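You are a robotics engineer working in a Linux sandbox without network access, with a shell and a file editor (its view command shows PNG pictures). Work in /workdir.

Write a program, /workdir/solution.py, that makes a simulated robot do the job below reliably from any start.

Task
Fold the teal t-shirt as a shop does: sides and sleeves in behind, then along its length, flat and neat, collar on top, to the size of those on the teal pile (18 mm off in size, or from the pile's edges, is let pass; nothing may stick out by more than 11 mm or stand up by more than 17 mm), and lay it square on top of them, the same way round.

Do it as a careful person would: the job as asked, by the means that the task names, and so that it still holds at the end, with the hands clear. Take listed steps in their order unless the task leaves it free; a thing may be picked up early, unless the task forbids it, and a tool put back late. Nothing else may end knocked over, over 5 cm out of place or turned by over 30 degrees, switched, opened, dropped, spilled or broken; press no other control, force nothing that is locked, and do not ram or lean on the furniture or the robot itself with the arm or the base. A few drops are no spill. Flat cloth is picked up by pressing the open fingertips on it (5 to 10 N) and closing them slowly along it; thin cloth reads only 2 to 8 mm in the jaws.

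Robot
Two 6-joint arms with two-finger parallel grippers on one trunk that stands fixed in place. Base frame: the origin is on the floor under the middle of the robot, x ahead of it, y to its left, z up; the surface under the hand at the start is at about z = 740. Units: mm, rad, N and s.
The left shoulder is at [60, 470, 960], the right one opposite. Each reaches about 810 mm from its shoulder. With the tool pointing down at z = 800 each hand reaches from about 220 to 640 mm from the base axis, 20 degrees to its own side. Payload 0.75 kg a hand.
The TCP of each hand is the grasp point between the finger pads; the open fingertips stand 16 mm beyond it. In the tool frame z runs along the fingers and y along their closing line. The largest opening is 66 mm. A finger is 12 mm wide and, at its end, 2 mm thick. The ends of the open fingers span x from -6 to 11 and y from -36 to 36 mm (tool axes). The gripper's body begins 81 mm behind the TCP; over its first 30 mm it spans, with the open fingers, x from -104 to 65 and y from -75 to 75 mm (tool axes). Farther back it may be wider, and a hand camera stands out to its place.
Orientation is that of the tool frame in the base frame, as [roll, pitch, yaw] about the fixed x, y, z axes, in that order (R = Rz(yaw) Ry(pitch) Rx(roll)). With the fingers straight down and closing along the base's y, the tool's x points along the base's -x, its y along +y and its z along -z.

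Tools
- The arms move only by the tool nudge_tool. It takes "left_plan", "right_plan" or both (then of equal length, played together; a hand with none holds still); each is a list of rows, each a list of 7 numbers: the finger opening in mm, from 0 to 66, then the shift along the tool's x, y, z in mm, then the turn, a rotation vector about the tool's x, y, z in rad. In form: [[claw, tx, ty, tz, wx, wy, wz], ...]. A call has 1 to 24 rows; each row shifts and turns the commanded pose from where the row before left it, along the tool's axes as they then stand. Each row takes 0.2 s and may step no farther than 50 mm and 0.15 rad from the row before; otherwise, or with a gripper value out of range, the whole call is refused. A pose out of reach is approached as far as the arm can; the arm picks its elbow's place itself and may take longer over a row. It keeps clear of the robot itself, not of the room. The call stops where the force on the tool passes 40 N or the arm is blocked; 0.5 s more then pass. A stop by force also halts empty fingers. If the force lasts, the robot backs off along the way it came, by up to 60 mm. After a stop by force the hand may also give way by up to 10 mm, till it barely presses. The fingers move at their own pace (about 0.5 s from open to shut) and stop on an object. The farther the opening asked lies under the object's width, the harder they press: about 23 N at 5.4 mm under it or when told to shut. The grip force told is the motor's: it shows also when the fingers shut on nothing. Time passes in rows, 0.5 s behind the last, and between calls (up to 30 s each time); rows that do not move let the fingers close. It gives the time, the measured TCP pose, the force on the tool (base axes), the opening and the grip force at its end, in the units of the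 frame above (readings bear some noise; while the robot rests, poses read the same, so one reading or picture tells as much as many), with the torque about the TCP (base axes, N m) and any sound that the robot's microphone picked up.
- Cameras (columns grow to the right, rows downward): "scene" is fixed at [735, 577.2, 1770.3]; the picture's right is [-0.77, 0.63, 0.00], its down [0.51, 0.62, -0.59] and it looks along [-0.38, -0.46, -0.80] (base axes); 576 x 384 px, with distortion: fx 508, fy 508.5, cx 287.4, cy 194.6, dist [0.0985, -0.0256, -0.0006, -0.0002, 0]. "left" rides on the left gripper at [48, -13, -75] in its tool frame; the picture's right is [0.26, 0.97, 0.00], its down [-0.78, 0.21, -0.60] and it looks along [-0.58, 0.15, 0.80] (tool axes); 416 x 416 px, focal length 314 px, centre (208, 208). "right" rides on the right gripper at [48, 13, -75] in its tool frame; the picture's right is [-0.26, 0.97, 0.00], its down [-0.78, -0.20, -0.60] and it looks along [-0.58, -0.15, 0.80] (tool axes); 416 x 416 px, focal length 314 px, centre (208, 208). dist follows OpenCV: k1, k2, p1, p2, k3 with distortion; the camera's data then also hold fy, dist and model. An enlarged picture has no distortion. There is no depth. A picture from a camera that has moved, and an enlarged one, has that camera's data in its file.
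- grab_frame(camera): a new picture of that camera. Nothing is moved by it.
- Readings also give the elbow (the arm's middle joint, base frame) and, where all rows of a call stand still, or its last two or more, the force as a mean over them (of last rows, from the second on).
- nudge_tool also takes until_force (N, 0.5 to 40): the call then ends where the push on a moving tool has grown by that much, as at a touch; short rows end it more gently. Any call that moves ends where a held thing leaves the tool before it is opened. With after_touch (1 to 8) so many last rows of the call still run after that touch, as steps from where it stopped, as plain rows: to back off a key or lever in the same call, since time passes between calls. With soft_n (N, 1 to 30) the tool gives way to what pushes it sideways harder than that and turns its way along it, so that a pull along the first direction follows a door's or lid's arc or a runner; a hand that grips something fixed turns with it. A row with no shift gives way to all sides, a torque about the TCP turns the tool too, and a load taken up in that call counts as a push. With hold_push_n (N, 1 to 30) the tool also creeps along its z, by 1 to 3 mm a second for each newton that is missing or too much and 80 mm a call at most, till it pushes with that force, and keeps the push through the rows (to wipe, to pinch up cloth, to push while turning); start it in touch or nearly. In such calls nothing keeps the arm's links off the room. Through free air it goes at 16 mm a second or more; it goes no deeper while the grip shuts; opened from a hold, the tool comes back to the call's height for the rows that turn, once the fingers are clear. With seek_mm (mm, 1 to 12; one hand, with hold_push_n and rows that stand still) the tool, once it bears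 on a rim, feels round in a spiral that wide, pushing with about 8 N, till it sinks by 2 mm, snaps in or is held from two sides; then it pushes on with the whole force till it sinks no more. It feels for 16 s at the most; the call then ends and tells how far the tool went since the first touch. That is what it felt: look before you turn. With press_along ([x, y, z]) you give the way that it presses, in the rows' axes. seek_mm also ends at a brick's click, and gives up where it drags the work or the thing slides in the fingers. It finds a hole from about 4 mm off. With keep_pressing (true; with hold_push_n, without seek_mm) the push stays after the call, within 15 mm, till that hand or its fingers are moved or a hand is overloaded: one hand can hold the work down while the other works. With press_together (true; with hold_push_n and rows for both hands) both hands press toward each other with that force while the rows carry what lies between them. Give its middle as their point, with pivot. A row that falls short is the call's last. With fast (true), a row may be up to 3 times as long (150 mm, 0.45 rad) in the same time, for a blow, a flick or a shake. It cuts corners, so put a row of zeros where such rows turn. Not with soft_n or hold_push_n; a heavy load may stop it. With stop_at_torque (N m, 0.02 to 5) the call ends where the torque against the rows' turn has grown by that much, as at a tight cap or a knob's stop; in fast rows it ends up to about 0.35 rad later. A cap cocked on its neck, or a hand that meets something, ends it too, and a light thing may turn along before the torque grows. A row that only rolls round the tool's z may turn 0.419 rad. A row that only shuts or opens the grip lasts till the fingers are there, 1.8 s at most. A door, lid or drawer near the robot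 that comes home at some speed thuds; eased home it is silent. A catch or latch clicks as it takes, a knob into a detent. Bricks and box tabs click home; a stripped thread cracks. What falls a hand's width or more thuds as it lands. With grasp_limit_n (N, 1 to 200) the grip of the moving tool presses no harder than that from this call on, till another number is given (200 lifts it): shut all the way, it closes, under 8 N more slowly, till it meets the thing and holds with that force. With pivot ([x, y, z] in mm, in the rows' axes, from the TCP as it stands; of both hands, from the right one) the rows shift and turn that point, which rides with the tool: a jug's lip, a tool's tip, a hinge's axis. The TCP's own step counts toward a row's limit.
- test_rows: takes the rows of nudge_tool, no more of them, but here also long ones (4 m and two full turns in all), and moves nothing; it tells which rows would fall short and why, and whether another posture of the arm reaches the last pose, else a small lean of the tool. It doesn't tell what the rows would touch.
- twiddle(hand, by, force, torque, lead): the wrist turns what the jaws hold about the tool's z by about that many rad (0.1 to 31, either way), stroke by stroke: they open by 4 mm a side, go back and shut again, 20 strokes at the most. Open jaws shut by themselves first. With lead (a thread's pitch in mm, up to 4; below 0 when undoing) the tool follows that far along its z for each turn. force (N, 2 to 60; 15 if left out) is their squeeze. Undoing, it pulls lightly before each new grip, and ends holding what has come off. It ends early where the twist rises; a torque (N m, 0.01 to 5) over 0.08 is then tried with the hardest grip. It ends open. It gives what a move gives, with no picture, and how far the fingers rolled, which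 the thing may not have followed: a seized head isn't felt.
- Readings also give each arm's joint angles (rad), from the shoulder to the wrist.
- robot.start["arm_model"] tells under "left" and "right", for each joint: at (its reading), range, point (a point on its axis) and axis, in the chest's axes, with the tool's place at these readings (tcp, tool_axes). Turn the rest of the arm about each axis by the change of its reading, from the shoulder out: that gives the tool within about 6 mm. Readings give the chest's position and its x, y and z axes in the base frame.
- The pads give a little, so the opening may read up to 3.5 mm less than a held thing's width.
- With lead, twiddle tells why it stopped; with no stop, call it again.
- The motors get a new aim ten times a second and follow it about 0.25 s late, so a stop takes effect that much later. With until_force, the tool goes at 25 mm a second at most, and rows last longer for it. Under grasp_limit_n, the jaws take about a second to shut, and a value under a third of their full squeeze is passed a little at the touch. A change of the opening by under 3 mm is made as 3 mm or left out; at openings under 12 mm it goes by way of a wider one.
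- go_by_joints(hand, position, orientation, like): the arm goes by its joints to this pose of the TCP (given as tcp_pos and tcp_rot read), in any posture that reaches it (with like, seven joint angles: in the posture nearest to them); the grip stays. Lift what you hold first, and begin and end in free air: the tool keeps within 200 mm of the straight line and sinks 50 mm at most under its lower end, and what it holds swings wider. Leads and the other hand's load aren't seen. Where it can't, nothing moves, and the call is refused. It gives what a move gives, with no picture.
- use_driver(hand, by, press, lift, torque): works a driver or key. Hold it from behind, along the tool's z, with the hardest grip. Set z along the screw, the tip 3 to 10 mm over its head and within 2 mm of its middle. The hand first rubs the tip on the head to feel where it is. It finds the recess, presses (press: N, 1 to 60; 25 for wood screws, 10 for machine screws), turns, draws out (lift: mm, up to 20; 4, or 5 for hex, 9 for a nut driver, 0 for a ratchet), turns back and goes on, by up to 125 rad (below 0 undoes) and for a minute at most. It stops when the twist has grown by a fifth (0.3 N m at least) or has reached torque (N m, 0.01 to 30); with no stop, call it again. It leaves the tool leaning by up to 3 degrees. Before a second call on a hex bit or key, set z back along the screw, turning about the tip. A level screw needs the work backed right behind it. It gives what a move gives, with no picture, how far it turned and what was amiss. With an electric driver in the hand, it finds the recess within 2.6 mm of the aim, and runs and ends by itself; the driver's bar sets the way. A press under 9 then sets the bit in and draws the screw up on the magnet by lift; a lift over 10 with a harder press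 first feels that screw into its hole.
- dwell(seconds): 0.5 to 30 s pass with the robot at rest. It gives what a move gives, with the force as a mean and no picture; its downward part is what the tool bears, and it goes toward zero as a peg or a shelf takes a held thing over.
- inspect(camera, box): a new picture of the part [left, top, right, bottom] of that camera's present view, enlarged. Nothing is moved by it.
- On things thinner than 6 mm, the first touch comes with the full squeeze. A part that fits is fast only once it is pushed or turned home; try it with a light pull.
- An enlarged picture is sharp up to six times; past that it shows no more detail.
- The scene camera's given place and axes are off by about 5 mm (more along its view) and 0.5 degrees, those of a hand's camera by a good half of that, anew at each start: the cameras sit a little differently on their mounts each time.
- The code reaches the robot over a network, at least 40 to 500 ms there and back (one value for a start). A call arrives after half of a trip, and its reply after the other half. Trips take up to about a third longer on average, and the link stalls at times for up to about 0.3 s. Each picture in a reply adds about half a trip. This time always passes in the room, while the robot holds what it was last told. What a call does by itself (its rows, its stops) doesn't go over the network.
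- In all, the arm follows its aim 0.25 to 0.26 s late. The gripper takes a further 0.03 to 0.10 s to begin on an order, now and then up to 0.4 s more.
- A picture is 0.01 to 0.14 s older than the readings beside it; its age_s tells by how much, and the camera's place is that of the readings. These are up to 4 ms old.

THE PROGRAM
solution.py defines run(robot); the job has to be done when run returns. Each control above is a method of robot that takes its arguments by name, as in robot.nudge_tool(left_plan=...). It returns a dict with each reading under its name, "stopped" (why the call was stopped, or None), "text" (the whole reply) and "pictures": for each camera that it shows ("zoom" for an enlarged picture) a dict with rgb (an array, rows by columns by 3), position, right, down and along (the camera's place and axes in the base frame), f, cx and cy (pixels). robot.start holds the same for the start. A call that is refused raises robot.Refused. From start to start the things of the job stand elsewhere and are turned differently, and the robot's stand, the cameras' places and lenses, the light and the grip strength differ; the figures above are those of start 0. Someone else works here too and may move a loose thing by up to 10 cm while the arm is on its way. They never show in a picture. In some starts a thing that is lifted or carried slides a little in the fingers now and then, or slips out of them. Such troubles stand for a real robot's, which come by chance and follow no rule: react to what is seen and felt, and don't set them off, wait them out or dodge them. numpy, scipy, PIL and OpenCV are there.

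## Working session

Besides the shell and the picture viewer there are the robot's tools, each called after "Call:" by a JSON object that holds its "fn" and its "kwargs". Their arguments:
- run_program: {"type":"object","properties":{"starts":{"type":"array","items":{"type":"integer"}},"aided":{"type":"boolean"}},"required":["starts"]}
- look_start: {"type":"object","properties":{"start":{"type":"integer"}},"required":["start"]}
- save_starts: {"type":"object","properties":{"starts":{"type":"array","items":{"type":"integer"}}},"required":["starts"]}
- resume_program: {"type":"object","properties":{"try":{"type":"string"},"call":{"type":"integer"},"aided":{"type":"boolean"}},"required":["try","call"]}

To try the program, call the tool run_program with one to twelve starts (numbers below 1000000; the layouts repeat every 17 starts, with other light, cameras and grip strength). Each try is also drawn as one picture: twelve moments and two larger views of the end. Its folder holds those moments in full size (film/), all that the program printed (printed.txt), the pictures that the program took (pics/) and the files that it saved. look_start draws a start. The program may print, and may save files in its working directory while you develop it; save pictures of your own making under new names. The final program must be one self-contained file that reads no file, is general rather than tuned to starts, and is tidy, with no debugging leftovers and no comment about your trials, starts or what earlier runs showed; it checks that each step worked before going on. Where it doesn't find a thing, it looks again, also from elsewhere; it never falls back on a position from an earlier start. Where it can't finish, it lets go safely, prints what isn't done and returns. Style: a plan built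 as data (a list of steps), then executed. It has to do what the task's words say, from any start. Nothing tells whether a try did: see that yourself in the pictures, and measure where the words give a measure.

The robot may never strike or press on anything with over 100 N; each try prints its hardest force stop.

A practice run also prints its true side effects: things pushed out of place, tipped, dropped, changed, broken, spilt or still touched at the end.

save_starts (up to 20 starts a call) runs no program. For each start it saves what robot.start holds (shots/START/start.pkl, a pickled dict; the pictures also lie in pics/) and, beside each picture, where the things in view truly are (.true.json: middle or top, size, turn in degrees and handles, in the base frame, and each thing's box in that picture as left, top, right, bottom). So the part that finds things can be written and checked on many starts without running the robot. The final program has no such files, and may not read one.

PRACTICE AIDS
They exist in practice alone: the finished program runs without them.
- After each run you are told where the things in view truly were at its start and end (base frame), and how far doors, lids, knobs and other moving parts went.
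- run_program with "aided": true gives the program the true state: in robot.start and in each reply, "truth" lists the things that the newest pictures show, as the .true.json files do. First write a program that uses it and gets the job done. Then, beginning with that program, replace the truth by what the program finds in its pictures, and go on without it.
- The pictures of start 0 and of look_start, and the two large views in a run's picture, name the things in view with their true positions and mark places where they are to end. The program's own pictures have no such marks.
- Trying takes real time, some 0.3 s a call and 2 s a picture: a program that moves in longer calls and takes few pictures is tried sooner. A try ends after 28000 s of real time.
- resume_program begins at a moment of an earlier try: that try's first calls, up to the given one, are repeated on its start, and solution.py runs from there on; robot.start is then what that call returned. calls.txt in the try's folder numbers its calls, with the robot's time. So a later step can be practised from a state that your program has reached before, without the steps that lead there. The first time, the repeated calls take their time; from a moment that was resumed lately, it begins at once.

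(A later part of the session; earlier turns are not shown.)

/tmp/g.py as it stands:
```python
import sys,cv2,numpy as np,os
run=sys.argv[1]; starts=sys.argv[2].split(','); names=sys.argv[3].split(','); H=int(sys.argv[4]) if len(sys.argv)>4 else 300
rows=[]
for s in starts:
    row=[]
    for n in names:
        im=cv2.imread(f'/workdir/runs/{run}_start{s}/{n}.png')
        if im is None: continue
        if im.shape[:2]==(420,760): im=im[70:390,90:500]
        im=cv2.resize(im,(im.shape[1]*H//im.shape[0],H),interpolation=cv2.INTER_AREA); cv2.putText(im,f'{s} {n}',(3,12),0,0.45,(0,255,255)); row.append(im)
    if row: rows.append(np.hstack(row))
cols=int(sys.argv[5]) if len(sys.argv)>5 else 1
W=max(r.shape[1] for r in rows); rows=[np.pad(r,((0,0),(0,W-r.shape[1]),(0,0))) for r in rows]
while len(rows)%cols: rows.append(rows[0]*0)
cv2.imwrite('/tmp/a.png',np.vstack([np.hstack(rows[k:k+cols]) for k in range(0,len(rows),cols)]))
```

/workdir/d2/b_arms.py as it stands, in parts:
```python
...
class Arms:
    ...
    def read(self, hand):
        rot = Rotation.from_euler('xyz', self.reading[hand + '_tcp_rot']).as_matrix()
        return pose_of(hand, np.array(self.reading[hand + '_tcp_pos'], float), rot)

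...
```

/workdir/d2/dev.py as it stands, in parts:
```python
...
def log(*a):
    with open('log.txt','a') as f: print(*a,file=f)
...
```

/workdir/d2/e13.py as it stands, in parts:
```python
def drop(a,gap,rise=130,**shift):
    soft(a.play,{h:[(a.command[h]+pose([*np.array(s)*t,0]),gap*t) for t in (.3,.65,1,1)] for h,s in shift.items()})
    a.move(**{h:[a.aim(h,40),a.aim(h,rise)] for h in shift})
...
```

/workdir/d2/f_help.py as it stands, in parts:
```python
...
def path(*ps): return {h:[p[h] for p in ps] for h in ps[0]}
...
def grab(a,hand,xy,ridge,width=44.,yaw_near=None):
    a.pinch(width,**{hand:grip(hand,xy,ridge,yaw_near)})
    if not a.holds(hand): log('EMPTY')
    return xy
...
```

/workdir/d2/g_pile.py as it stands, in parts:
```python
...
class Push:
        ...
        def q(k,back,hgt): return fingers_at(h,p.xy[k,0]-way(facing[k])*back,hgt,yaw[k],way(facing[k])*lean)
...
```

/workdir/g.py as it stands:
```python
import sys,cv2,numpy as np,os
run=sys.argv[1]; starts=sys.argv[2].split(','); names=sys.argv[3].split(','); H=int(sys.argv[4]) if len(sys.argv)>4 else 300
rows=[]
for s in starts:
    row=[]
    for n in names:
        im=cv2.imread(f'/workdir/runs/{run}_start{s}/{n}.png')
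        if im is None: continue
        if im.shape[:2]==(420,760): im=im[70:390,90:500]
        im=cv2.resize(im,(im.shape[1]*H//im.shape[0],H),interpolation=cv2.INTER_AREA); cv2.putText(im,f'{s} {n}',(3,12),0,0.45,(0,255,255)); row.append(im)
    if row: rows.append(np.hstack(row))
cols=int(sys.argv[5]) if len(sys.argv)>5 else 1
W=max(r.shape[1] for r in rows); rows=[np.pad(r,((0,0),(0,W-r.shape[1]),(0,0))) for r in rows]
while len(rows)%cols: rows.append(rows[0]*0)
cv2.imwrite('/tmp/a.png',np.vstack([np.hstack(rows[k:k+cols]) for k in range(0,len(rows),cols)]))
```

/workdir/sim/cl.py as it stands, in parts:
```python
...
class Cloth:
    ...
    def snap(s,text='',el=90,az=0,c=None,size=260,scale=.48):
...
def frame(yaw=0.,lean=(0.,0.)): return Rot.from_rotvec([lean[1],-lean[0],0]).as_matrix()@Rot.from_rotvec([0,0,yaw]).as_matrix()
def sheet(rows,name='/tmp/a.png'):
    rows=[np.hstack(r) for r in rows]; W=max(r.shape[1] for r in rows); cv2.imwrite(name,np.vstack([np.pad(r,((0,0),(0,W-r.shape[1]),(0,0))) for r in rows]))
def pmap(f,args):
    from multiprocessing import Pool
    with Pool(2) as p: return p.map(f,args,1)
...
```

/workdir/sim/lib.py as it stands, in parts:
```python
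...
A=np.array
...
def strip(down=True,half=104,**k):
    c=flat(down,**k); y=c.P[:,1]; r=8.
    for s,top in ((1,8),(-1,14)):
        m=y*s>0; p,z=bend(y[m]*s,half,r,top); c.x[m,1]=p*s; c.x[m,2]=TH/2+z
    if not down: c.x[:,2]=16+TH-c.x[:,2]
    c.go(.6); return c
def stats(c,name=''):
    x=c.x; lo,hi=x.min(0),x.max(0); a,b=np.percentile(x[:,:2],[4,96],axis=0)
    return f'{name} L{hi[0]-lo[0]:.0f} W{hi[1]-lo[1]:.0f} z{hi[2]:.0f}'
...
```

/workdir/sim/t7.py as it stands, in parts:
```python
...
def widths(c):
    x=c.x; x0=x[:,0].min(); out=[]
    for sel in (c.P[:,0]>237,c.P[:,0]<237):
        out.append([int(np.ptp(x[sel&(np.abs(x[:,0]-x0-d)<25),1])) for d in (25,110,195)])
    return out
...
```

View /workdir/runs/017_start1/film.png

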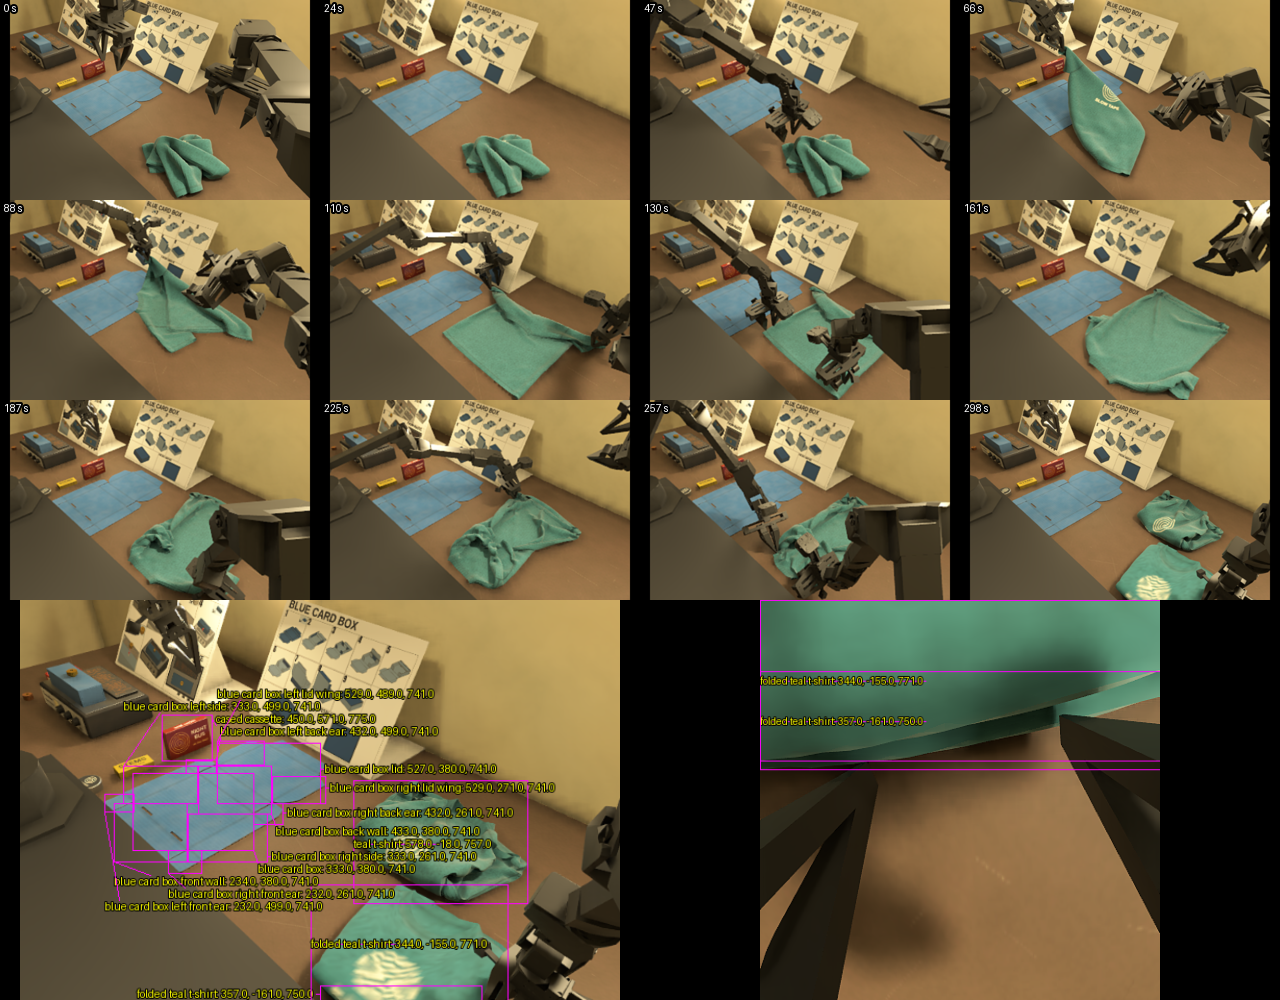

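```bash
cd /workdir; python3 - <<'E'
import re,glob,numpy as np
np.set_printoptions(precision=1,suppress=True,linewidth=200)
num=lambda s:np.array([float(v) for v in s.split()])
for run in ('014','015','017'):
    for f in sorted(glob.glob(f'runs/{run}_start*/log.txt')):
        z=[num(m)[2] for m in re.findall(r'pinch miss \[([^\]]*)\]',open(f).read())]
        if run=='014': print(f[5:16],np.array(z))
print('push heights: before / after settle / end of push / after settle')
for f in sorted(glob.glob('runs/017_start*/log.txt')+glob.glob('runs/014_start*/log.txt')):
    L=open(f).read().split('\n')
    for i,l in enumerate(L):
        if l.startswith('PUSH') and i+4<len(L) and L[i+1].startswith(' t') and L[i+2].startswith(' t') and L[i+3].startswith(' t'):
            out=[]
            for k in range(1,5):
                m=re.search(r'\| ([lr]) \[([^\]]*)\] \[([^\]]*)\] err \[([^\]]*)\]',L[i+k])
                if m: p,q,e=num(m[2]),num(m[3]),num(m[4]); out.append(f"{m[1]} ({p[0]:.0f},{p[1]:.0f}) tip {p[2]-740-16*np.cos(np.hypot(*q[:2])):.0f} ez {e[2]:.0f}{' STOP' if 'stopped' in L[i+k] else ''}")
            print(f[5:16],' | '.join(out))
E
```

```text
014_start0/ [ 2.1  3.5  3.6  3.3  3.2  6.2 11.9  2.1  3.9  5.4  8.9]
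014_start1/ [ 1.4 -0.2 -0.6  2.  -0.1  2.7  4.3  5.8 -1.2]
014_start11 [0.5 2.1 2.  1.3 2.1 3.6 8.4]
014_start13 [ 1.8  3.   3.2  1.5  2.8 -0.3  8.7  5.8  2.8  3.4  8. ]
014_start15 [ 5.5  3.1  2.8  4.   3.3  6.2 10.2  6.5  3.4  5.6  6.9]
014_start16 [4.  1.2 0.9 3.3 1.8 3.3 9.8 7.1 2.9 5.2 9.6]
014_start3/ [-2.2  5.8  4.1 -0.6  3.9 -3.4 10.2  2.7  2.8 -2.   8.2]
014_start4/ [ 5.3  2.3  2.2  4.4  2.  10.1  6.6  4.7  1.6  7.8]
014_start5/ [3.8 3.1 0.2 3.5 0.7 6.4 4.7]
014_start6/ [2.8 1.4 1.1 3.  1.7 5.  7.6 3.8 1.8 4.  4.5]
014_start7/ [ 1.9  0.5  0.1  3.1  0.7  5.6  5.7  2.  -0.5  5.3  5.8]
014_start9/ [ 1.3 -0.2 -0.6  1.2  0.5  1.6  5.8]
push heights: before / after settle / end of push / after settle
014_start13 r (461,-682) tip 250 ez -2 | r (452,-724) tip 25 ez 3 | r (452,-724) tip 9 ez 2 | r (467,-398) tip 10 ez 2
014_start13 r (362,-138) tip 26 ez 4 | r (362,-141) tip 10 ez 3 | r (489,-435) tip 6 ez -2 | r (492,-447) tip 5 ez -3
014_start13 r (371,-530) tip 296 ez 1 | r (268,-486) tip 103 ez 7 | r (270,-486) tip 99 ez 39 | r (270,-486) tip 99 ez 76
014_start13 r (389,-567) tip 281 ez -6 | r (269,-556) tip 168 ez -3 | r (271,-557) tip 118 ez -16 | r (271,-557) tip 118 ez 22
014_start16 r (551,-576) tip 285 ez 6 | r (559,-631) tip 34 ez 12 | r (562,-633) tip 9 ez 8 | r (407,-380) tip 13 ez 11
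014_start4/ r (403,-814) tip 21 ez -1 | r (398,-814) tip 11 ez -1 | r (384,-393) tip 17 ez 6 | r (384,-392) tip 18 ez 13
014_start6/ r (594,-762) tip 18 ez -4 | r (592,-761) tip 7 ez -8 | r (421,-409) tip 17 ez 2 | r (418,-406) tip 17 ez 9
017_start0/ r (560,-642) tip 252 ez -5 | r (569,-686) tip 20 ez -2 | r (567,-685) tip 8 ez -5 | r (476,-371) tip 11 ez -2
017_start0/ r (409,-392) tip 259 ez 2 | r (422,-436) tip 29 ez 7 | r (422,-435) tip 11 ez 8 | r (306,-120) tip 13 ez 9
017_start0/ l (468,125) tip 159 ez 3 | l (473,116) tip 152 ez 2 | l (477,111) tip 25 ez 9 | l (481,106) tip 13 ez 19
017_start0/ l (294,143) tip 21 ez -1 | l (288,143) tip 13 ez -0 | l (286,-56) tip 7 ez -6 STOP
017_start1/ r (523,-651) tip 23 ez 1 | r (521,-651) tip 10 ez 1 | r (345,-276) tip 16 ez 7 STOP
017_start13 r (462,-687) tip 246 ez -7 | r (460,-728) tip 19 ez -2 | r (460,-727) tip 7 ez -6 | r (461,-407) tip 10 ez -3
017_start13 r (410,-409) tip 257 ez -1 | r (426,-453) tip 26 ez 4 | r (426,-453) tip 10 ez 3 | r (310,-160) tip 13 ez 7
017_start13 l (458,79) tip 180 ez 3 | l (482,27) tip 152 ez 2 | l (485,23) tip 24 ez 8 | l (495,18) tip 12 ez 17
017_start13 l (306,107) tip 19 ez -3 | l (305,108) tip 8 ez -6 | l (289,-113) tip 5 ez -9 | l (289,-119) tip 10 ez -11
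017_start13 r (303,-118) tip 255 ez -6 | r (273,-76) tip 25 ez 2 | r (274,-75) tip 20 ez 11 | r (486,-430) tip 6 ez -3
017_start13 r (480,-464) tip 266 ez -0 | r (482,-396) tip 28 ez 6 | r (484,-407) tip 9 ez 4 | r (465,-434) tip 2 ez -4
017_start15 r (495,-836) tip 15 ez -7 | r (500,-840) tip 10 ez -8 | r (577,-446) tip 23 ez 5 | r (560,-412) tip 23 ez 5
017_start16 r (571,-628) tip 21 ez -1 | r (569,-627) tip 6 ez -5 | r (340,-155) tip 17 ez 6 | r (335,-112) tip 18 ez 7
017_start16 l (360,146) tip 33 ez 11 | l (356,150) tip 12 ez 10 | l (334,43) tip 7 ez 5 | l (336,39) tip 10 ez 5
017_start16 r (356,-195) tip 221 ez 5 | r (360,-213) tip 29 ez 7 | r (357,-216) tip 10 ez 7 | r (345,-108) tip 6 ez 3
017_start2/ r (556,-572) tip 27 ez 6 | r (556,-572) tip 9 ez 4 | r (330,-296) tip 8 ez 3 | r (323,-297) tip 9 ez 1
017_start2/ r (328,-297) tip 231 ez 8 | r (333,-322) tip 32 ez 10 | r (327,-324) tip 10 ez 8 | r (320,-100) tip 7 ez 5
017_start2/ l (471,112) tip 150 ez 0 | l (475,109) tip 24 ez 8 | l (472,100) tip 6 ez 11
017_start3/ r (395,-753) tip 248 ez -9 | r (384,-794) tip 18 ez -4 | r (386,-792) tip 7 ez -8 | r (425,-423) tip 17 ez 3
017_start3/ r (384,-410) tip 248 ez 1 | r (397,-449) tip 27 ez 5 | r (396,-449) tip 7 ez 2 | r (322,-155) tip 12 ez 7
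017_start3/ l (475,32) tip 152 ez 2 | l (477,30) tip 24 ez 8 | l (480,22) tip 0 ez 5
017_start3/ l (321,112) tip 24 ez 1 | l (319,113) tip 10 ez -1 | l (300,-102) tip 5 ez -5 | l (302,-112) tip 11 ez -5
017_start4/ r (416,-805) tip 20 ez -1 | r (415,-803) tip 7 ez -5 | r (331,-446) tip 16 ez 4 STOP
017_start6/ r (546,-782) tip 14 ez -8 | r (554,-787) tip 13 ez -6 | r (531,-473) tip 16 ez -2 | r (531,-472) tip 16 ez 4
017_start6/ r (544,-504) tip 27 ez 5 | r (542,-503) tip 6 ez 1 | r (289,-245) tip 11 ez 6 | r (288,-239) tip 11 ez 7
017_start6/ r (307,-242) tip 230 ez 7 | r (303,-267) tip 29 ez 7 | r (303,-267) tip 9 ez 6 | r (310,-97) tip 11 ez 7
017_start7/ r (391,-529) tip 240 ez -2 | r (390,-565) tip 26 ez 4 | r (389,-563) tip 9 ez 3 | r (463,-370) tip 8 ez 2
017_start7/ r (417,-379) tip 258 ez 0 | r (426,-425) tip 28 ez 6 | r (424,-423) tip 9 ez 4 | r (303,-128) tip 11 ez 6
017_start7/ l (534,121) tip 156 ez 6 | l (538,117) tip 28 ez 12 | l (536,104) tip 4 ez 13
017_start7/ l (307,141) tip 23 ez 0 | l (306,139) tip 11 ez 0 | l (314,-103) tip 5 ez -6 | l (313,-107) tip 9 ez -8
017_start7/ r (317,-117) tip 252 ez -4 | r (295,-78) tip 24 ez 2 | r (298,-81) tip 8 ez -2 | r (411,-292) tip -0 ez -9
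017_start8/ r (484,-616) tip 241 ez -6 | r (481,-654) tip 19 ez -2 | r (482,-656) tip 7 ez -6 | r (511,-338) tip 21 ez 8
017_start8/ r (448,-364) tip 257 ez -1 | r (475,-403) tip 26 ez 4 | r (474,-406) tip 9 ez 3 | r (324,-103) tip 17 ez 11
017_start8/ l (449,128) tip 173 ez 1 | l (465,93) tip 151 ez 2 | l (469,88) tip 27 ez 11 | l (467,86) tip 27 ez 35 STOP
```

```bash
cd /workdir; for s in 0 3 7 13 15 16; do echo == $s $(grep layout runs/014_start$s/log.txt | grep -o "'lw.*'peel': [0-9]*"); awk '/^STRIP/{f=1} f' runs/014_start$s/log.txt | grep -E "^ t|TAKE" | sed -e 's/ err \[[^]]*\]//g' | awk '/gap [0-9]\.|TAKE/' | cut -c1-200 | head -8; done; sed -n 1,141p d2/e12.py | grep -nE "scoop|firm|def |V=|dict\(" | cut -c1-260; grep -h GAPS runs/01[567]_start*/log.txt | tr '\n' ' ' | cut -c1-3000
```

```text
== 0 'lw': 34.0, 'inset': 28, 'peel': 150
TAKE left [508.  44.] [1. 0.] 0
 t 246.6   | l [509.  40. 761.] [ 0.22 -0.01 -3.14] F [2.6, -1.9, 7.5] gap 4.2
TAKE right [350.  44.] 0.0005672061038603458 0.45
 t 257.6   | r [347.  50. 763.] [ 0.47  0.02 -0.01] F [-0.1, -1.3, 8.2] gap 4.4
 t 260.5   | l [506. -83. 996.] [ 0.51 -0.6  -2.94] F [-2.8, 2.7, -0.8] gap 2.1 | r [ 345. -114. 1008.] [0.43 0.04 0.18] F [0.6, 2.8, -0.6] gap 4.2
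 t 264.5   | l [595.  85. 999.] [ 0.31 -0.51 -1.55] F [1.8, -0.6, 0.1] gap 2.1 | r [ 592.  -90. 1000.] [0.38 0.4  1.57] F [-5.1, -3.3, -1.1] gap 3.9
 t 268.9   | l [347.  88. 770.] [ 0.36 -0.29 -1.53] F [0.9, -0.3, -0.7] gap 2.1 | r [347. -88. 766.] [0.35 0.11 1.57] F [2.6, -0.7, 1.5] gap 3.4
 t 269.8   | l [343.  90. 768.] [ 0.36 -0.29 -1.53] F [0.7, 0.7, 2.3] gap 2.1 | r [344. -88. 766.] [0.35 0.11 1.57] F [4.1, 0.1, -0.5] gap 3.4
== 3 'lw': 46.0, 'inset': 16, 'peel': 150
TAKE left [472.  64.] [1. 0.] 0
 t 255.8   | l [473.  61. 754.] [ 0.   -0.01 -3.13] F [-2.1, 3.0, 8.2] gap 5.9
TAKE right [322.  63.] 0.004694948462997833 0.45
 t 264.3   | r [319.  67. 763.] [0.45 0.01 0.01] F [0.6, -1.6, 7.3] gap 1.8
 t 267.1   | l [473. -63. 989.] [ 0.28 -0.51 -2.93] F [0.4, -0.9, -1.0] gap 3.6 | r [ 324.  -95. 1011.] [0.41 0.03 0.22] F [1.1, 2.9, 0.5] gap 1.7
 t 271.1   | l [604.  84. 997.] [ 0.32 -0.54 -1.53] F [-3.1, 2.3, -1.4] gap 3.6 | r [601. -76. 991.] [0.38 0.42 1.63] F [3.5, 2.8, 1.1] gap 1.7
 t 274.5   | l [363.  87. 766.] [-0.01 -0.29 -1.5 ] F [4.0, -0.3, -0.1] gap 3.5 | r [361. -82. 767.] [-0.02  0.11  1.62] F [3.7, 0.1, 1.2] gap 1.7
 t 275.3   | l [358.  87. 767.] [-0.01 -0.28 -1.48] F [4.1, 2.8, -1.6] gap 3.5 | r [356. -83. 769.] [-0.02  0.1   1.61] F [3.1, -3.9, -0.1] gap 1.7
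== 7 'lw': 46.0, 'inset': 28, 'peel': 150
TAKE left [486.  43.] [ 1.   -0.04] 0
 t 266.3   | l [490.  43. 761.] [ 0.12 -0.02 -3.17] F [0.3, -1.2, 8.0] gap 8.7
TAKE right [334.  49.] -0.03580218824553999 0.45
 t 277.8   | r [336.  54. 760.] [ 0.47 -0.   -0.05] F [-0.7, -2.8, 10.0] gap 7.2
 t 280.8   | l [487. -85. 994.] [ 0.4  -0.6  -2.99] F [5.0, -6.9, 0.8] gap 7.5 | r [ 337. -115. 1006.] [0.43 0.02 0.14] F [-0.2, 2.9, -0.6] gap 7.0
 t 284.9   | l [608.  83. 998.] [ 0.33 -0.54 -1.53] F [-5.0, 2.7, -0.6] gap 4.3 | r [608. -91. 995.] [0.41 0.43 1.58] F [-5.5, -3.3, -1.6] gap 6.1
 t 289.0   | l [361.  84. 772.] [ 0.35 -0.29 -1.52] F [2.2, -1.6, 1.0] gap 4.3 | r [359. -86. 769.] [0.35 0.11 1.58] F [2.9, 1.2, -1.4] gap 6.4
 t 290.0   | l [352.  87. 775.] [ 0.36 -0.28 -1.51] F [1.1, 2.6, 0.3] gap 4.3 | r [350. -86. 772.] [0.35 0.1  1.58] F [1.6, -1.9, -2.5] gap 6.1
== 13 'lw': 34.0, 'inset': 28, 'peel': 150
TAKE left [474. 108.] [1. 0.] 0
 t 267.1   | l [478. 107. 759.] [ 0.02 -0.01 -3.13] F [1.5, 0.2, 6.3] gap 2.8
TAKE right [322. 108.] 0.0031234288217691307 0.45
TAKE right [322. 108.] 0.15312342882176913 0.45
 t 278.2   | r [321. 110. 762.] [0.45 0.07 0.15] F [0.0, -5.0, 8.0] gap 3.1
 t 281.0   | l [483. -19. 993.] [ 0.23 -0.4  -2.94] F [0.6, -0.7, -1.7] gap 2.6 | r [ 323.  -52. 1008.] [0.41 0.05 0.21] F [2.4, 4.1, 0.2] gap 3.0
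 t 285.4   | l [ 536. -159. 1028.] [ 0.76 -1.23 -1.31] F [-2.9, 0.5, 1.9] gap 2.3 | r [ 576. -325. 1042.] [-0.01  0.13  1.84] F [-4.2, -0.6, -2.6] gap 2.9
 t 289.2   | l [ 299. -219.  812.] [ 0.22 -0.69 -1.3 ] F [0.7, 0.4, 0.5] gap 2.3 | r [ 326. -383.  818.] [-0.05  0.12  1.84] F [1.9, 0.5, -0.5] gap 2.9
== 15 'lw': 46.0, 'inset': 16, 'peel': 0
TAKE left [506.  44.] [1.   0.02] 0
 t 269.8   | l [509.  43. 761.] [ 0.22 -0.01 -3.11] F [2.8, -1.5, 8.2] gap 7.0
TAKE right [322.  41.] 0.016063236659586474 0.45
 t 277.3   | r [322.  47. 761.] [0.47 0.02 0.01] F [-1.0, -2.3, 9.9] gap 3.4
 t 280.0   | l [515.  67. 999.] [ 0.21 -0.2  -2.92] F [1.5, -1.4, -0.8] gap 6.9 | r [328.  25. 996.] [0.43 0.   0.21] F [0.2, 0.1, -2.7] gap 3.4
 t 284.2   | l [ 608.  100. 1003.] [ 0.31 -0.52 -1.53] F [-2.2, 0.3, 0.2] gap 6.3 | r [ 605. -103.  998.] [0.39 0.38 1.6 ] F [-6.6, -2.4, -1.8] gap 3.2
 t 288.1   | l [360. 100. 770.] [ 0.35 -0.29 -1.51] F [2.2, -1.9, -1.3] gap 6.4 | r [358. -99. 770.] [0.35 0.11 1.6 ] F [1.7, 2.1, -1.0] gap 3.2
 t 289.1   | l [347.  97. 777.] [ 0.35 -0.3  -1.52] F [1.5, -1.4, -1.0] gap 6.3 | r [346. -95. 776.] [0.35 0.11 1.6 ] F [1.8, 2.5, -1.8] gap 3.2
== 16 'lw': 46.0, 'inset': 16, 'peel': 150
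TAKE left [490. 130.] [ 1.   -0.04] 0
 t 306.5   | l [495. 129. 761.] [ 0.02 -0.01 -3.17] F [2.9, 0.4, 8.6] gap 6.2
TAKE right [322. 136.] -0.03783211617138533 0.45
TAKE right [322. 136.] 0.11216788382861467 0.45
TAKE right [322. 136.] 0.26216788382861467 0.45
TAKE right [322. 136.] 0.3621678838286147 0.5
 t 315.2   | l [498.   1. 999.] [ 0.23 -0.36 -2.97] F [3.3, -4.3, 0.1] gap 2.4 | r [ 306.  -28. 1014.] [0.39 0.08 0.16] F [0.3, 1.4, -0.3] gap 0.0
 t 319.6   | l [ 529. -127. 1032.] [ 0.6  -0.95 -1.3 ] F [-5.6, 5.4, -2.5] gap 2.4 | r [ 570. -311. 1051.] [-0.01  0.12  1.83] F [-4.1, -0.4, -1.8] gap 0.0
1:def spread(a,robot,V):
13:    two=lambda x,z:dict(left=hp('left',[x,cy+w,z]),right=hp('right',[x,cy-w,z]))
14:    a.move(**path(dict(left=hp('left',[380,350,1080]),right=a.aim('right',150)),two(330,1190),two(280,1160),two(290,1110),two(420,1040),two(590,870)))
19:    def both(x,h,w,tilt=0.3,yaw=1.57): return {k:fingers_at(k,np.array([x,y0+s*w]),h,-s*yaw,np.array([0,-s*tilt])) for k,s in SIDE.items()}
20:    a.move(**path(dict(left=hp('left',[500,280,1020],-0.9),right=a.aim('right',230)+pose([0,-80,0])),both(380,470,w-20),both(250,460,w)))
36:    def __init__(s,a):
39:    def __call__(s,c,heading,height,lean=0.,along=(0.,0.),extra=3.,keep=0.):
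42:def box_of(robot,state):
45:def soft(f,*a,**k):
48:def let_go(a,out,gap):
52:def firm(a,w,poses,deeper,push=7.,creep=None):
59:def sides(a,robot,V,views):
63:    firm(a,w,dict(left=grip('left',p+u*V['end'],u,0.)),dict(left=u*8)); firm(a,w,dict(right=grip('right',q-u*(V['end']+3),u,0.)),dict(right=-u*8))
73:    firm(a,w,dict(left=grip('left',q-u*V['end'],u,-1.57),right=grip('right',p+u*(V['end']+3),u,1.57)),dict(left=-u*8,right=u*8))
79:def axis_of(m,half):
84:def scoop(a,m,p,u,w,out,tilt,creep,far=1):
85:    n=-across(u)*far; edges=dict(zip(('right','left'),ends_on(m,p,n))); inward={h:-n*s for h,s in SIDE.items()}; poses={}
91:    log('EDGES',edges); firm(a,w,poses,{h:inward[h]*6 for h in HANDS},8.,{h:inward[h]*creep for h in HANDS})
93:def shot(a,robot,name,c,top,hand='right',ang=None):
97:def peek(robot,name):
99:def length(a,robot,V,views):
103:        t=V['t']; P,c=scoop(a,m,T+u*(L-t),u,*V['sc']); y=c[1]; go=lambda y,h,k=0.:P(line(y),H,h,along=(.14,.14),keep=k)
107:    P,c=scoop(a,m,T+u*V['sh'],u,*V['sc'],V['far']); H+=np.pi*(V['far']<0); y=c[1]; Lp=L-V['sh']; go=lambda y,h,k=0.:P(line(y),H,h,along=(.14,.14),keep=k)
118:def transfer(a,robot,V,v,c):
124:    P,c=scoop(a,m,T+u*V['th'],u,*V['tc']); pu=way(state[2]); H=np.pi/2+state[2]; r=L-V['th']; end=state[:2]+pu*(L/2-V['th']); al=(.2,.14)
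133:def run(robot):
136:    V=dict(y0={7:15,11:25,5:-25,6:-25,15:-40}.get(L,0),sleeves=450,hw=32.,hd=17,hemlow=-3,W=(196,202)[n%2],sw=34.,end=17,X=272,far=far,Y=125 if far>0 else 50,low=(6,10)[n//2%2],back=(0,-6)[n%2],apex=(172,185)[n//3%2],
GAPS [34.1, 66.0] GAPS [34.1, 4.2] GAPS [2.6, 2.9] GAPS [33.8, 66.0] GAPS [33.8, 3.1] GAPS [33.7, 65.3] GAPS [4.6, 65.8] GAPS [4.6, 3.4] GAPS [4.2, 3.8] GAPS [0.0, 3.6] GAPS [0.0, 3.6] GAPS [1.7, 3.6] GAPS [2.3, 6.6] GAPS [34.0, 65.8] GAPS [34.0, 66.0] GAPS [33.6, 65.5] GAPS [34.1, 65.8] GAPS [34.0, 2.9] GAPS [33.7, 65.6] GAPS [33.7, 2.2] GAPS [2.4, 3.5] GAPS [2.8, 5.3] GAPS [3.4, 7.8] GAPS [33.9, 66.1] GAPS [34.1, 65.6] GAPS [8.1, 6.8] GAPS [2.9, 4.4] GAPS [3.9, 3.9] GAPS [2.1, 2.9] GAPS [5.2, 7.5] GAPS [3.7, 3.4] GAPS [2.5, 3.4] GAPS [2.2, 3.1] GAPS [3.6, 3.2] GAPS [2.8, 3.2] GAPS [2.9, 2.9] GAPS [7.8, 5.0] GAPS [3.2, 3.4] GAPS [4.1, 3.4] GAPS [3.4, 2.8] GAPS [2.1, 4.5] GAPS [3.6, 2.8] GAPS [6.2, 3.4] GAPS [2.4, 2.0] GAPS [7.6, 6.8] GAPS [3.8, 3.8] GAPS [4.6, 4.3] GAPS [3.4, 3.1] GAPS [7.2, 7.7] GAPS [3.2, 2.3] GAPS [3.2, 3.6] GAPS [3.1, 2.9] GAPS [3.9, 4.8] GAPS [2.6, 3.1] GAPS [4.1, 3.8] GAPS [3.6, 3.4] GAPS [5.0, 5.2] GAPS [4.9, 3.8] GAPS [2.4, 2.5] GAPS [3.8, 4.3] GAPS [2.9, 4.1] GAPS [2.9, 0.0] GAPS [2.9, 0.0] GAPS [2.9, 2.6] GAPS [2.9, 3.2] GAPS [7.0, 6.7] GAPS [3.2, 4.9] GAPS [4.1, 2.9] GAPS [8.4, 2.6] GAPS [3.8, 2.0] GAPS [2.6, 2.2] GAPS [3.5, 4.2] 
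```

```bash
cd /workdir; python3 g.py 017 0,1,2,3,4,6,7,8,9,13,15,16 m1,m2,m4 250 2
```

```text
(no output)
```

View /tmp/a.png

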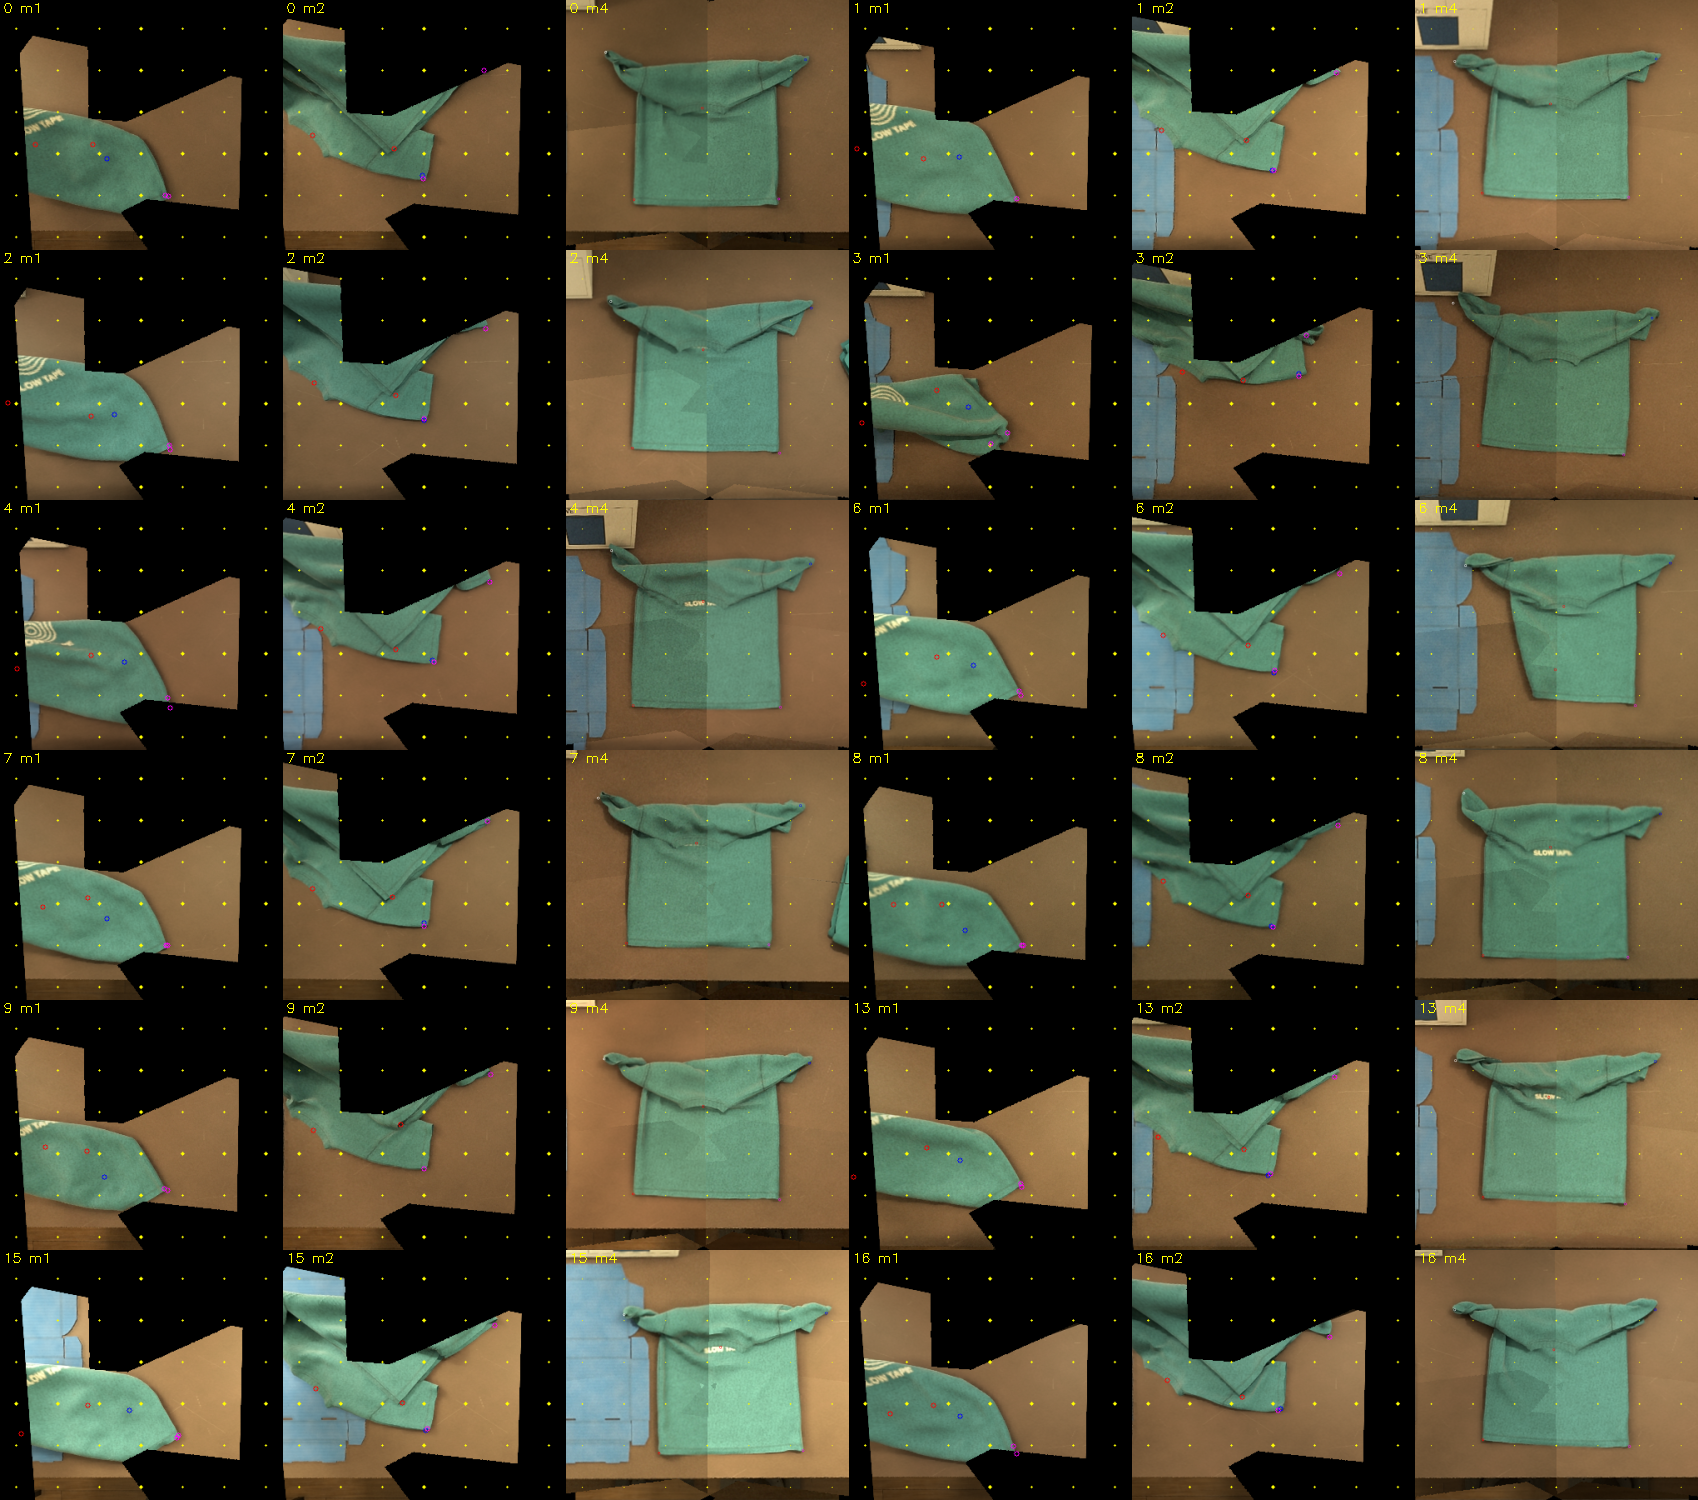

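```bash
cd /workdir/sim; cat > t8.py <<'E'
from t7 import *
def job(k):
    lb,half,inset,layers,slack,lean=k
    c=strip(False,half,lb=lb); X=225+237; y=half-inset
    for (h,s),l in zip(S.items(),layers): c.grab(h,[X,s*y],frame(1.57),48,l)
    c.go(.3); Q=lambda x,z,l=0:{h:(A([x,s*(y-slack/2),z]),frame(1.57,(l,-s*lean))) for h,s in S.items()}
    c.path([Q(X+10,60),Q(X+20,170),Q(X+20,255)]); c.go(1.); E=X+20-240; ways=[Q(E+dx,h,.35) for dx,h in ((205,200),(145,135),(80,72),(35,36),(0,18))]
    c.path(ways,150); c.go(.3); c.drop(); w=widths(c); c.snap(str(k),scale=.75)
    print(k,w,'hem',np.linalg.norm(c.pt((0,175))-c.pt((0,-175))).round(),'slv',(c.pt((358,272))-c.pt((358,-272)))[1],stats(c),flush=True); return c.frames
if __name__=='__main__':
    K=[(lb,half,i,l,sl,0.) for lb in (11,14) for half in (104,) for l in ((2,2),(1,1)) for i in (42,50,58) for sl in (0,10)]
    K+=[(lb,104,50,(2,2),0,l) for lb in (11,14) for l in (-.35,.35)]+[(lb,110,i,(2,2),0,0) for lb in (11,14) for i in (45,53)]+[(12,104,50,(2,1),0,0),(12,104,56,(2,1),0,0),(12,104,66,(1,1),0,0)]
    F=pmap(job,K); sheet([sum(F[k:k+7],[]) for k in range(0,len(F),7)])
E
time python3 t8.py | sort
```

```text
(11, 104, 42, (1, 1), 0, 0.0) [[163, 235, 271], [206, 256, 250]] hem 184.0 slv 92.0  L240 W319 z36
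(11, 104, 42, (1, 1), 10, 0.0) [[141, 192, 234], [172, 255, 223]] hem 217.0 slv 47.0  L234 W265 z51
(11, 104, 42, (2, 2), 0, 0.0) [[196, 208, 206], [207, 208, 203]] hem 59.0 slv 63.0  L245 W214 z35
(11, 104, 42, (2, 2), 10, 0.0) [[191, 216, 217], [204, 205, 206]] hem 69.0 slv 41.0  L243 W225 z43
(11, 104, 50, (1, 1), 0, 0.0) [[171, 221, 273], [155, 215, 244]] hem 202.0 slv 138.0  L237 W275 z49
(11, 104, 50, (1, 1), 10, 0.0) [[156, 208, 236], [150, 183, 173]] hem 139.0 slv 129.0  L222 W239 z46
(11, 104, 50, (2, 2), 0, -0.35) [[184, 229, 236], [204, 207, 206]] hem 76.0 slv 12.0  L231 W241 z52
(11, 104, 50, (2, 2), 0, 0.0) [[177, 197, 217], [192, 187, 198]] hem 66.0 slv 42.0  L233 W219 z47
(11, 104, 50, (2, 2), 0, 0.35) [[178, 200, 218], [181, 154, 158]] hem 55.0 slv 68.0  L236 W218 z43
(11, 104, 50, (2, 2), 10, 0.0) [[170, 197, 209], [173, 173, 198]] hem 99.0 slv 53.0  L226 W209 z39
(11, 104, 58, (1, 1), 0, 0.0) [[110, 185, 232], [157, 229, 250]] hem 179.0 slv 15.0  L240 W264 z42
(11, 104, 58, (1, 1), 10, 0.0) [[102, 161, 216], [137, 217, 209]] hem 173.0 slv -23.0  L242 W240 z48
(11, 104, 58, (2, 2), 0, 0.0) [[197, 195, 196], [181, 185, 185]] hem 60.0 slv 100.0  L243 W201 z37
(11, 104, 58, (2, 2), 10, 0.0) [[195, 193, 183], [192, 184, 186]] hem 35.0 slv 26.0  L244 W202 z35
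(11, 110, 45, (2, 2), 0, 0) [[213, 220, 225], [231, 224, 218]] hem 110.0 slv 49.0  L242 W237 z30
(11, 110, 53, (2, 2), 0, 0) [[216, 218, 216], [210, 182, 172]] hem 72.0 slv 59.0  L240 W220 z35
(12, 104, 50, (2, 1), 0, 0) [[174, 230, 246], [165, 182, 194]] hem 104.0 slv 95.0  L231 W249 z44
(12, 104, 56, (2, 1), 0, 0) [[155, 192, 235], [148, 180, 196]] hem 113.0 slv -19.0  L248 W238 z42
(12, 104, 66, (1, 1), 0, 0) [[132, 203, 242], [116, 168, 209]] hem 177.0 slv 114.0  L249 W251 z48
(14, 104, 42, (1, 1), 0, 0.0) [[158, 209, 272], [226, 301, 304]] hem 293.0 slv 69.0  L238 W315 z40
(14, 104, 42, (1, 1), 10, 0.0) [[143, 195, 266], [236, 326, 318]] hem 298.0 slv 63.0  L238 W332 z35
(14, 104, 42, (2, 2), 0, 0.0) [[201, 207, 218], [205, 205, 204]] hem 62.0 slv 7.0  L245 W225 z38
(14, 104, 42, (2, 2), 10, 0.0) [[191, 226, 263], [201, 199, 204]] hem 72.0 slv -1.0  L244 W263 z46
(14, 104, 50, (1, 1), 0, 0.0) [[149, 222, 237], [155, 210, 238]] hem 203.0 slv 163.0  L230 W273 z49
(14, 104, 50, (1, 1), 10, 0.0) [[159, 228, 271], [183, 243, 237]] hem 205.0 slv 143.0  L237 W316 z37
(14, 104, 50, (2, 2), 0, -0.35) [[184, 237, 271], [196, 192, 200]] hem 65.0 slv 12.0  L236 W271 z53
(14, 104, 50, (2, 2), 0, 0.0) [[207, 218, 248], [199, 191, 195]] hem 65.0 slv -27.0  L239 W248 z37
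(14, 104, 50, (2, 2), 0, 0.35) [[178, 192, 225], [170, 164, 177]] hem 43.0 slv 50.0  L241 W226 z40
(14, 104, 50, (2, 2), 10, 0.0) [[162, 208, 215], [176, 162, 180]] hem 48.0 slv 12.0  L228 W225 z40
(14, 104, 58, (1, 1), 0, 0.0) [[116, 180, 250], [157, 242, 253]] hem 189.0 slv 6.0  L251 W271 z53
(14, 104, 58, (1, 1), 10, 0.0) [[121, 194, 262], [133, 199, 207]] hem 192.0 slv 36.0  L249 W262 z43
(14, 104, 58, (2, 2), 0, 0.0) [[198, 205, 224], [176, 185, 177]] hem 72.0 slv 24.0  L240 W226 z42
(14, 104, 58, (2, 2), 10, 0.0) [[202, 215, 215], [188, 166, 171]] hem 66.0 slv 10.0  L242 W217 z35
(14, 110, 45, (2, 2), 0, 0) [[231, 233, 239], [230, 219, 206]] hem 128.0 slv 33.0  L242 W244 z32
(14, 110, 53, (2, 2), 0, 0) [[221, 223, 228], [206, 164, 146]] hem 29.0 slv 11.0  L243 W230 z39
real	1m22.418s
user	2m41.091s
sys	0m0.614s
```

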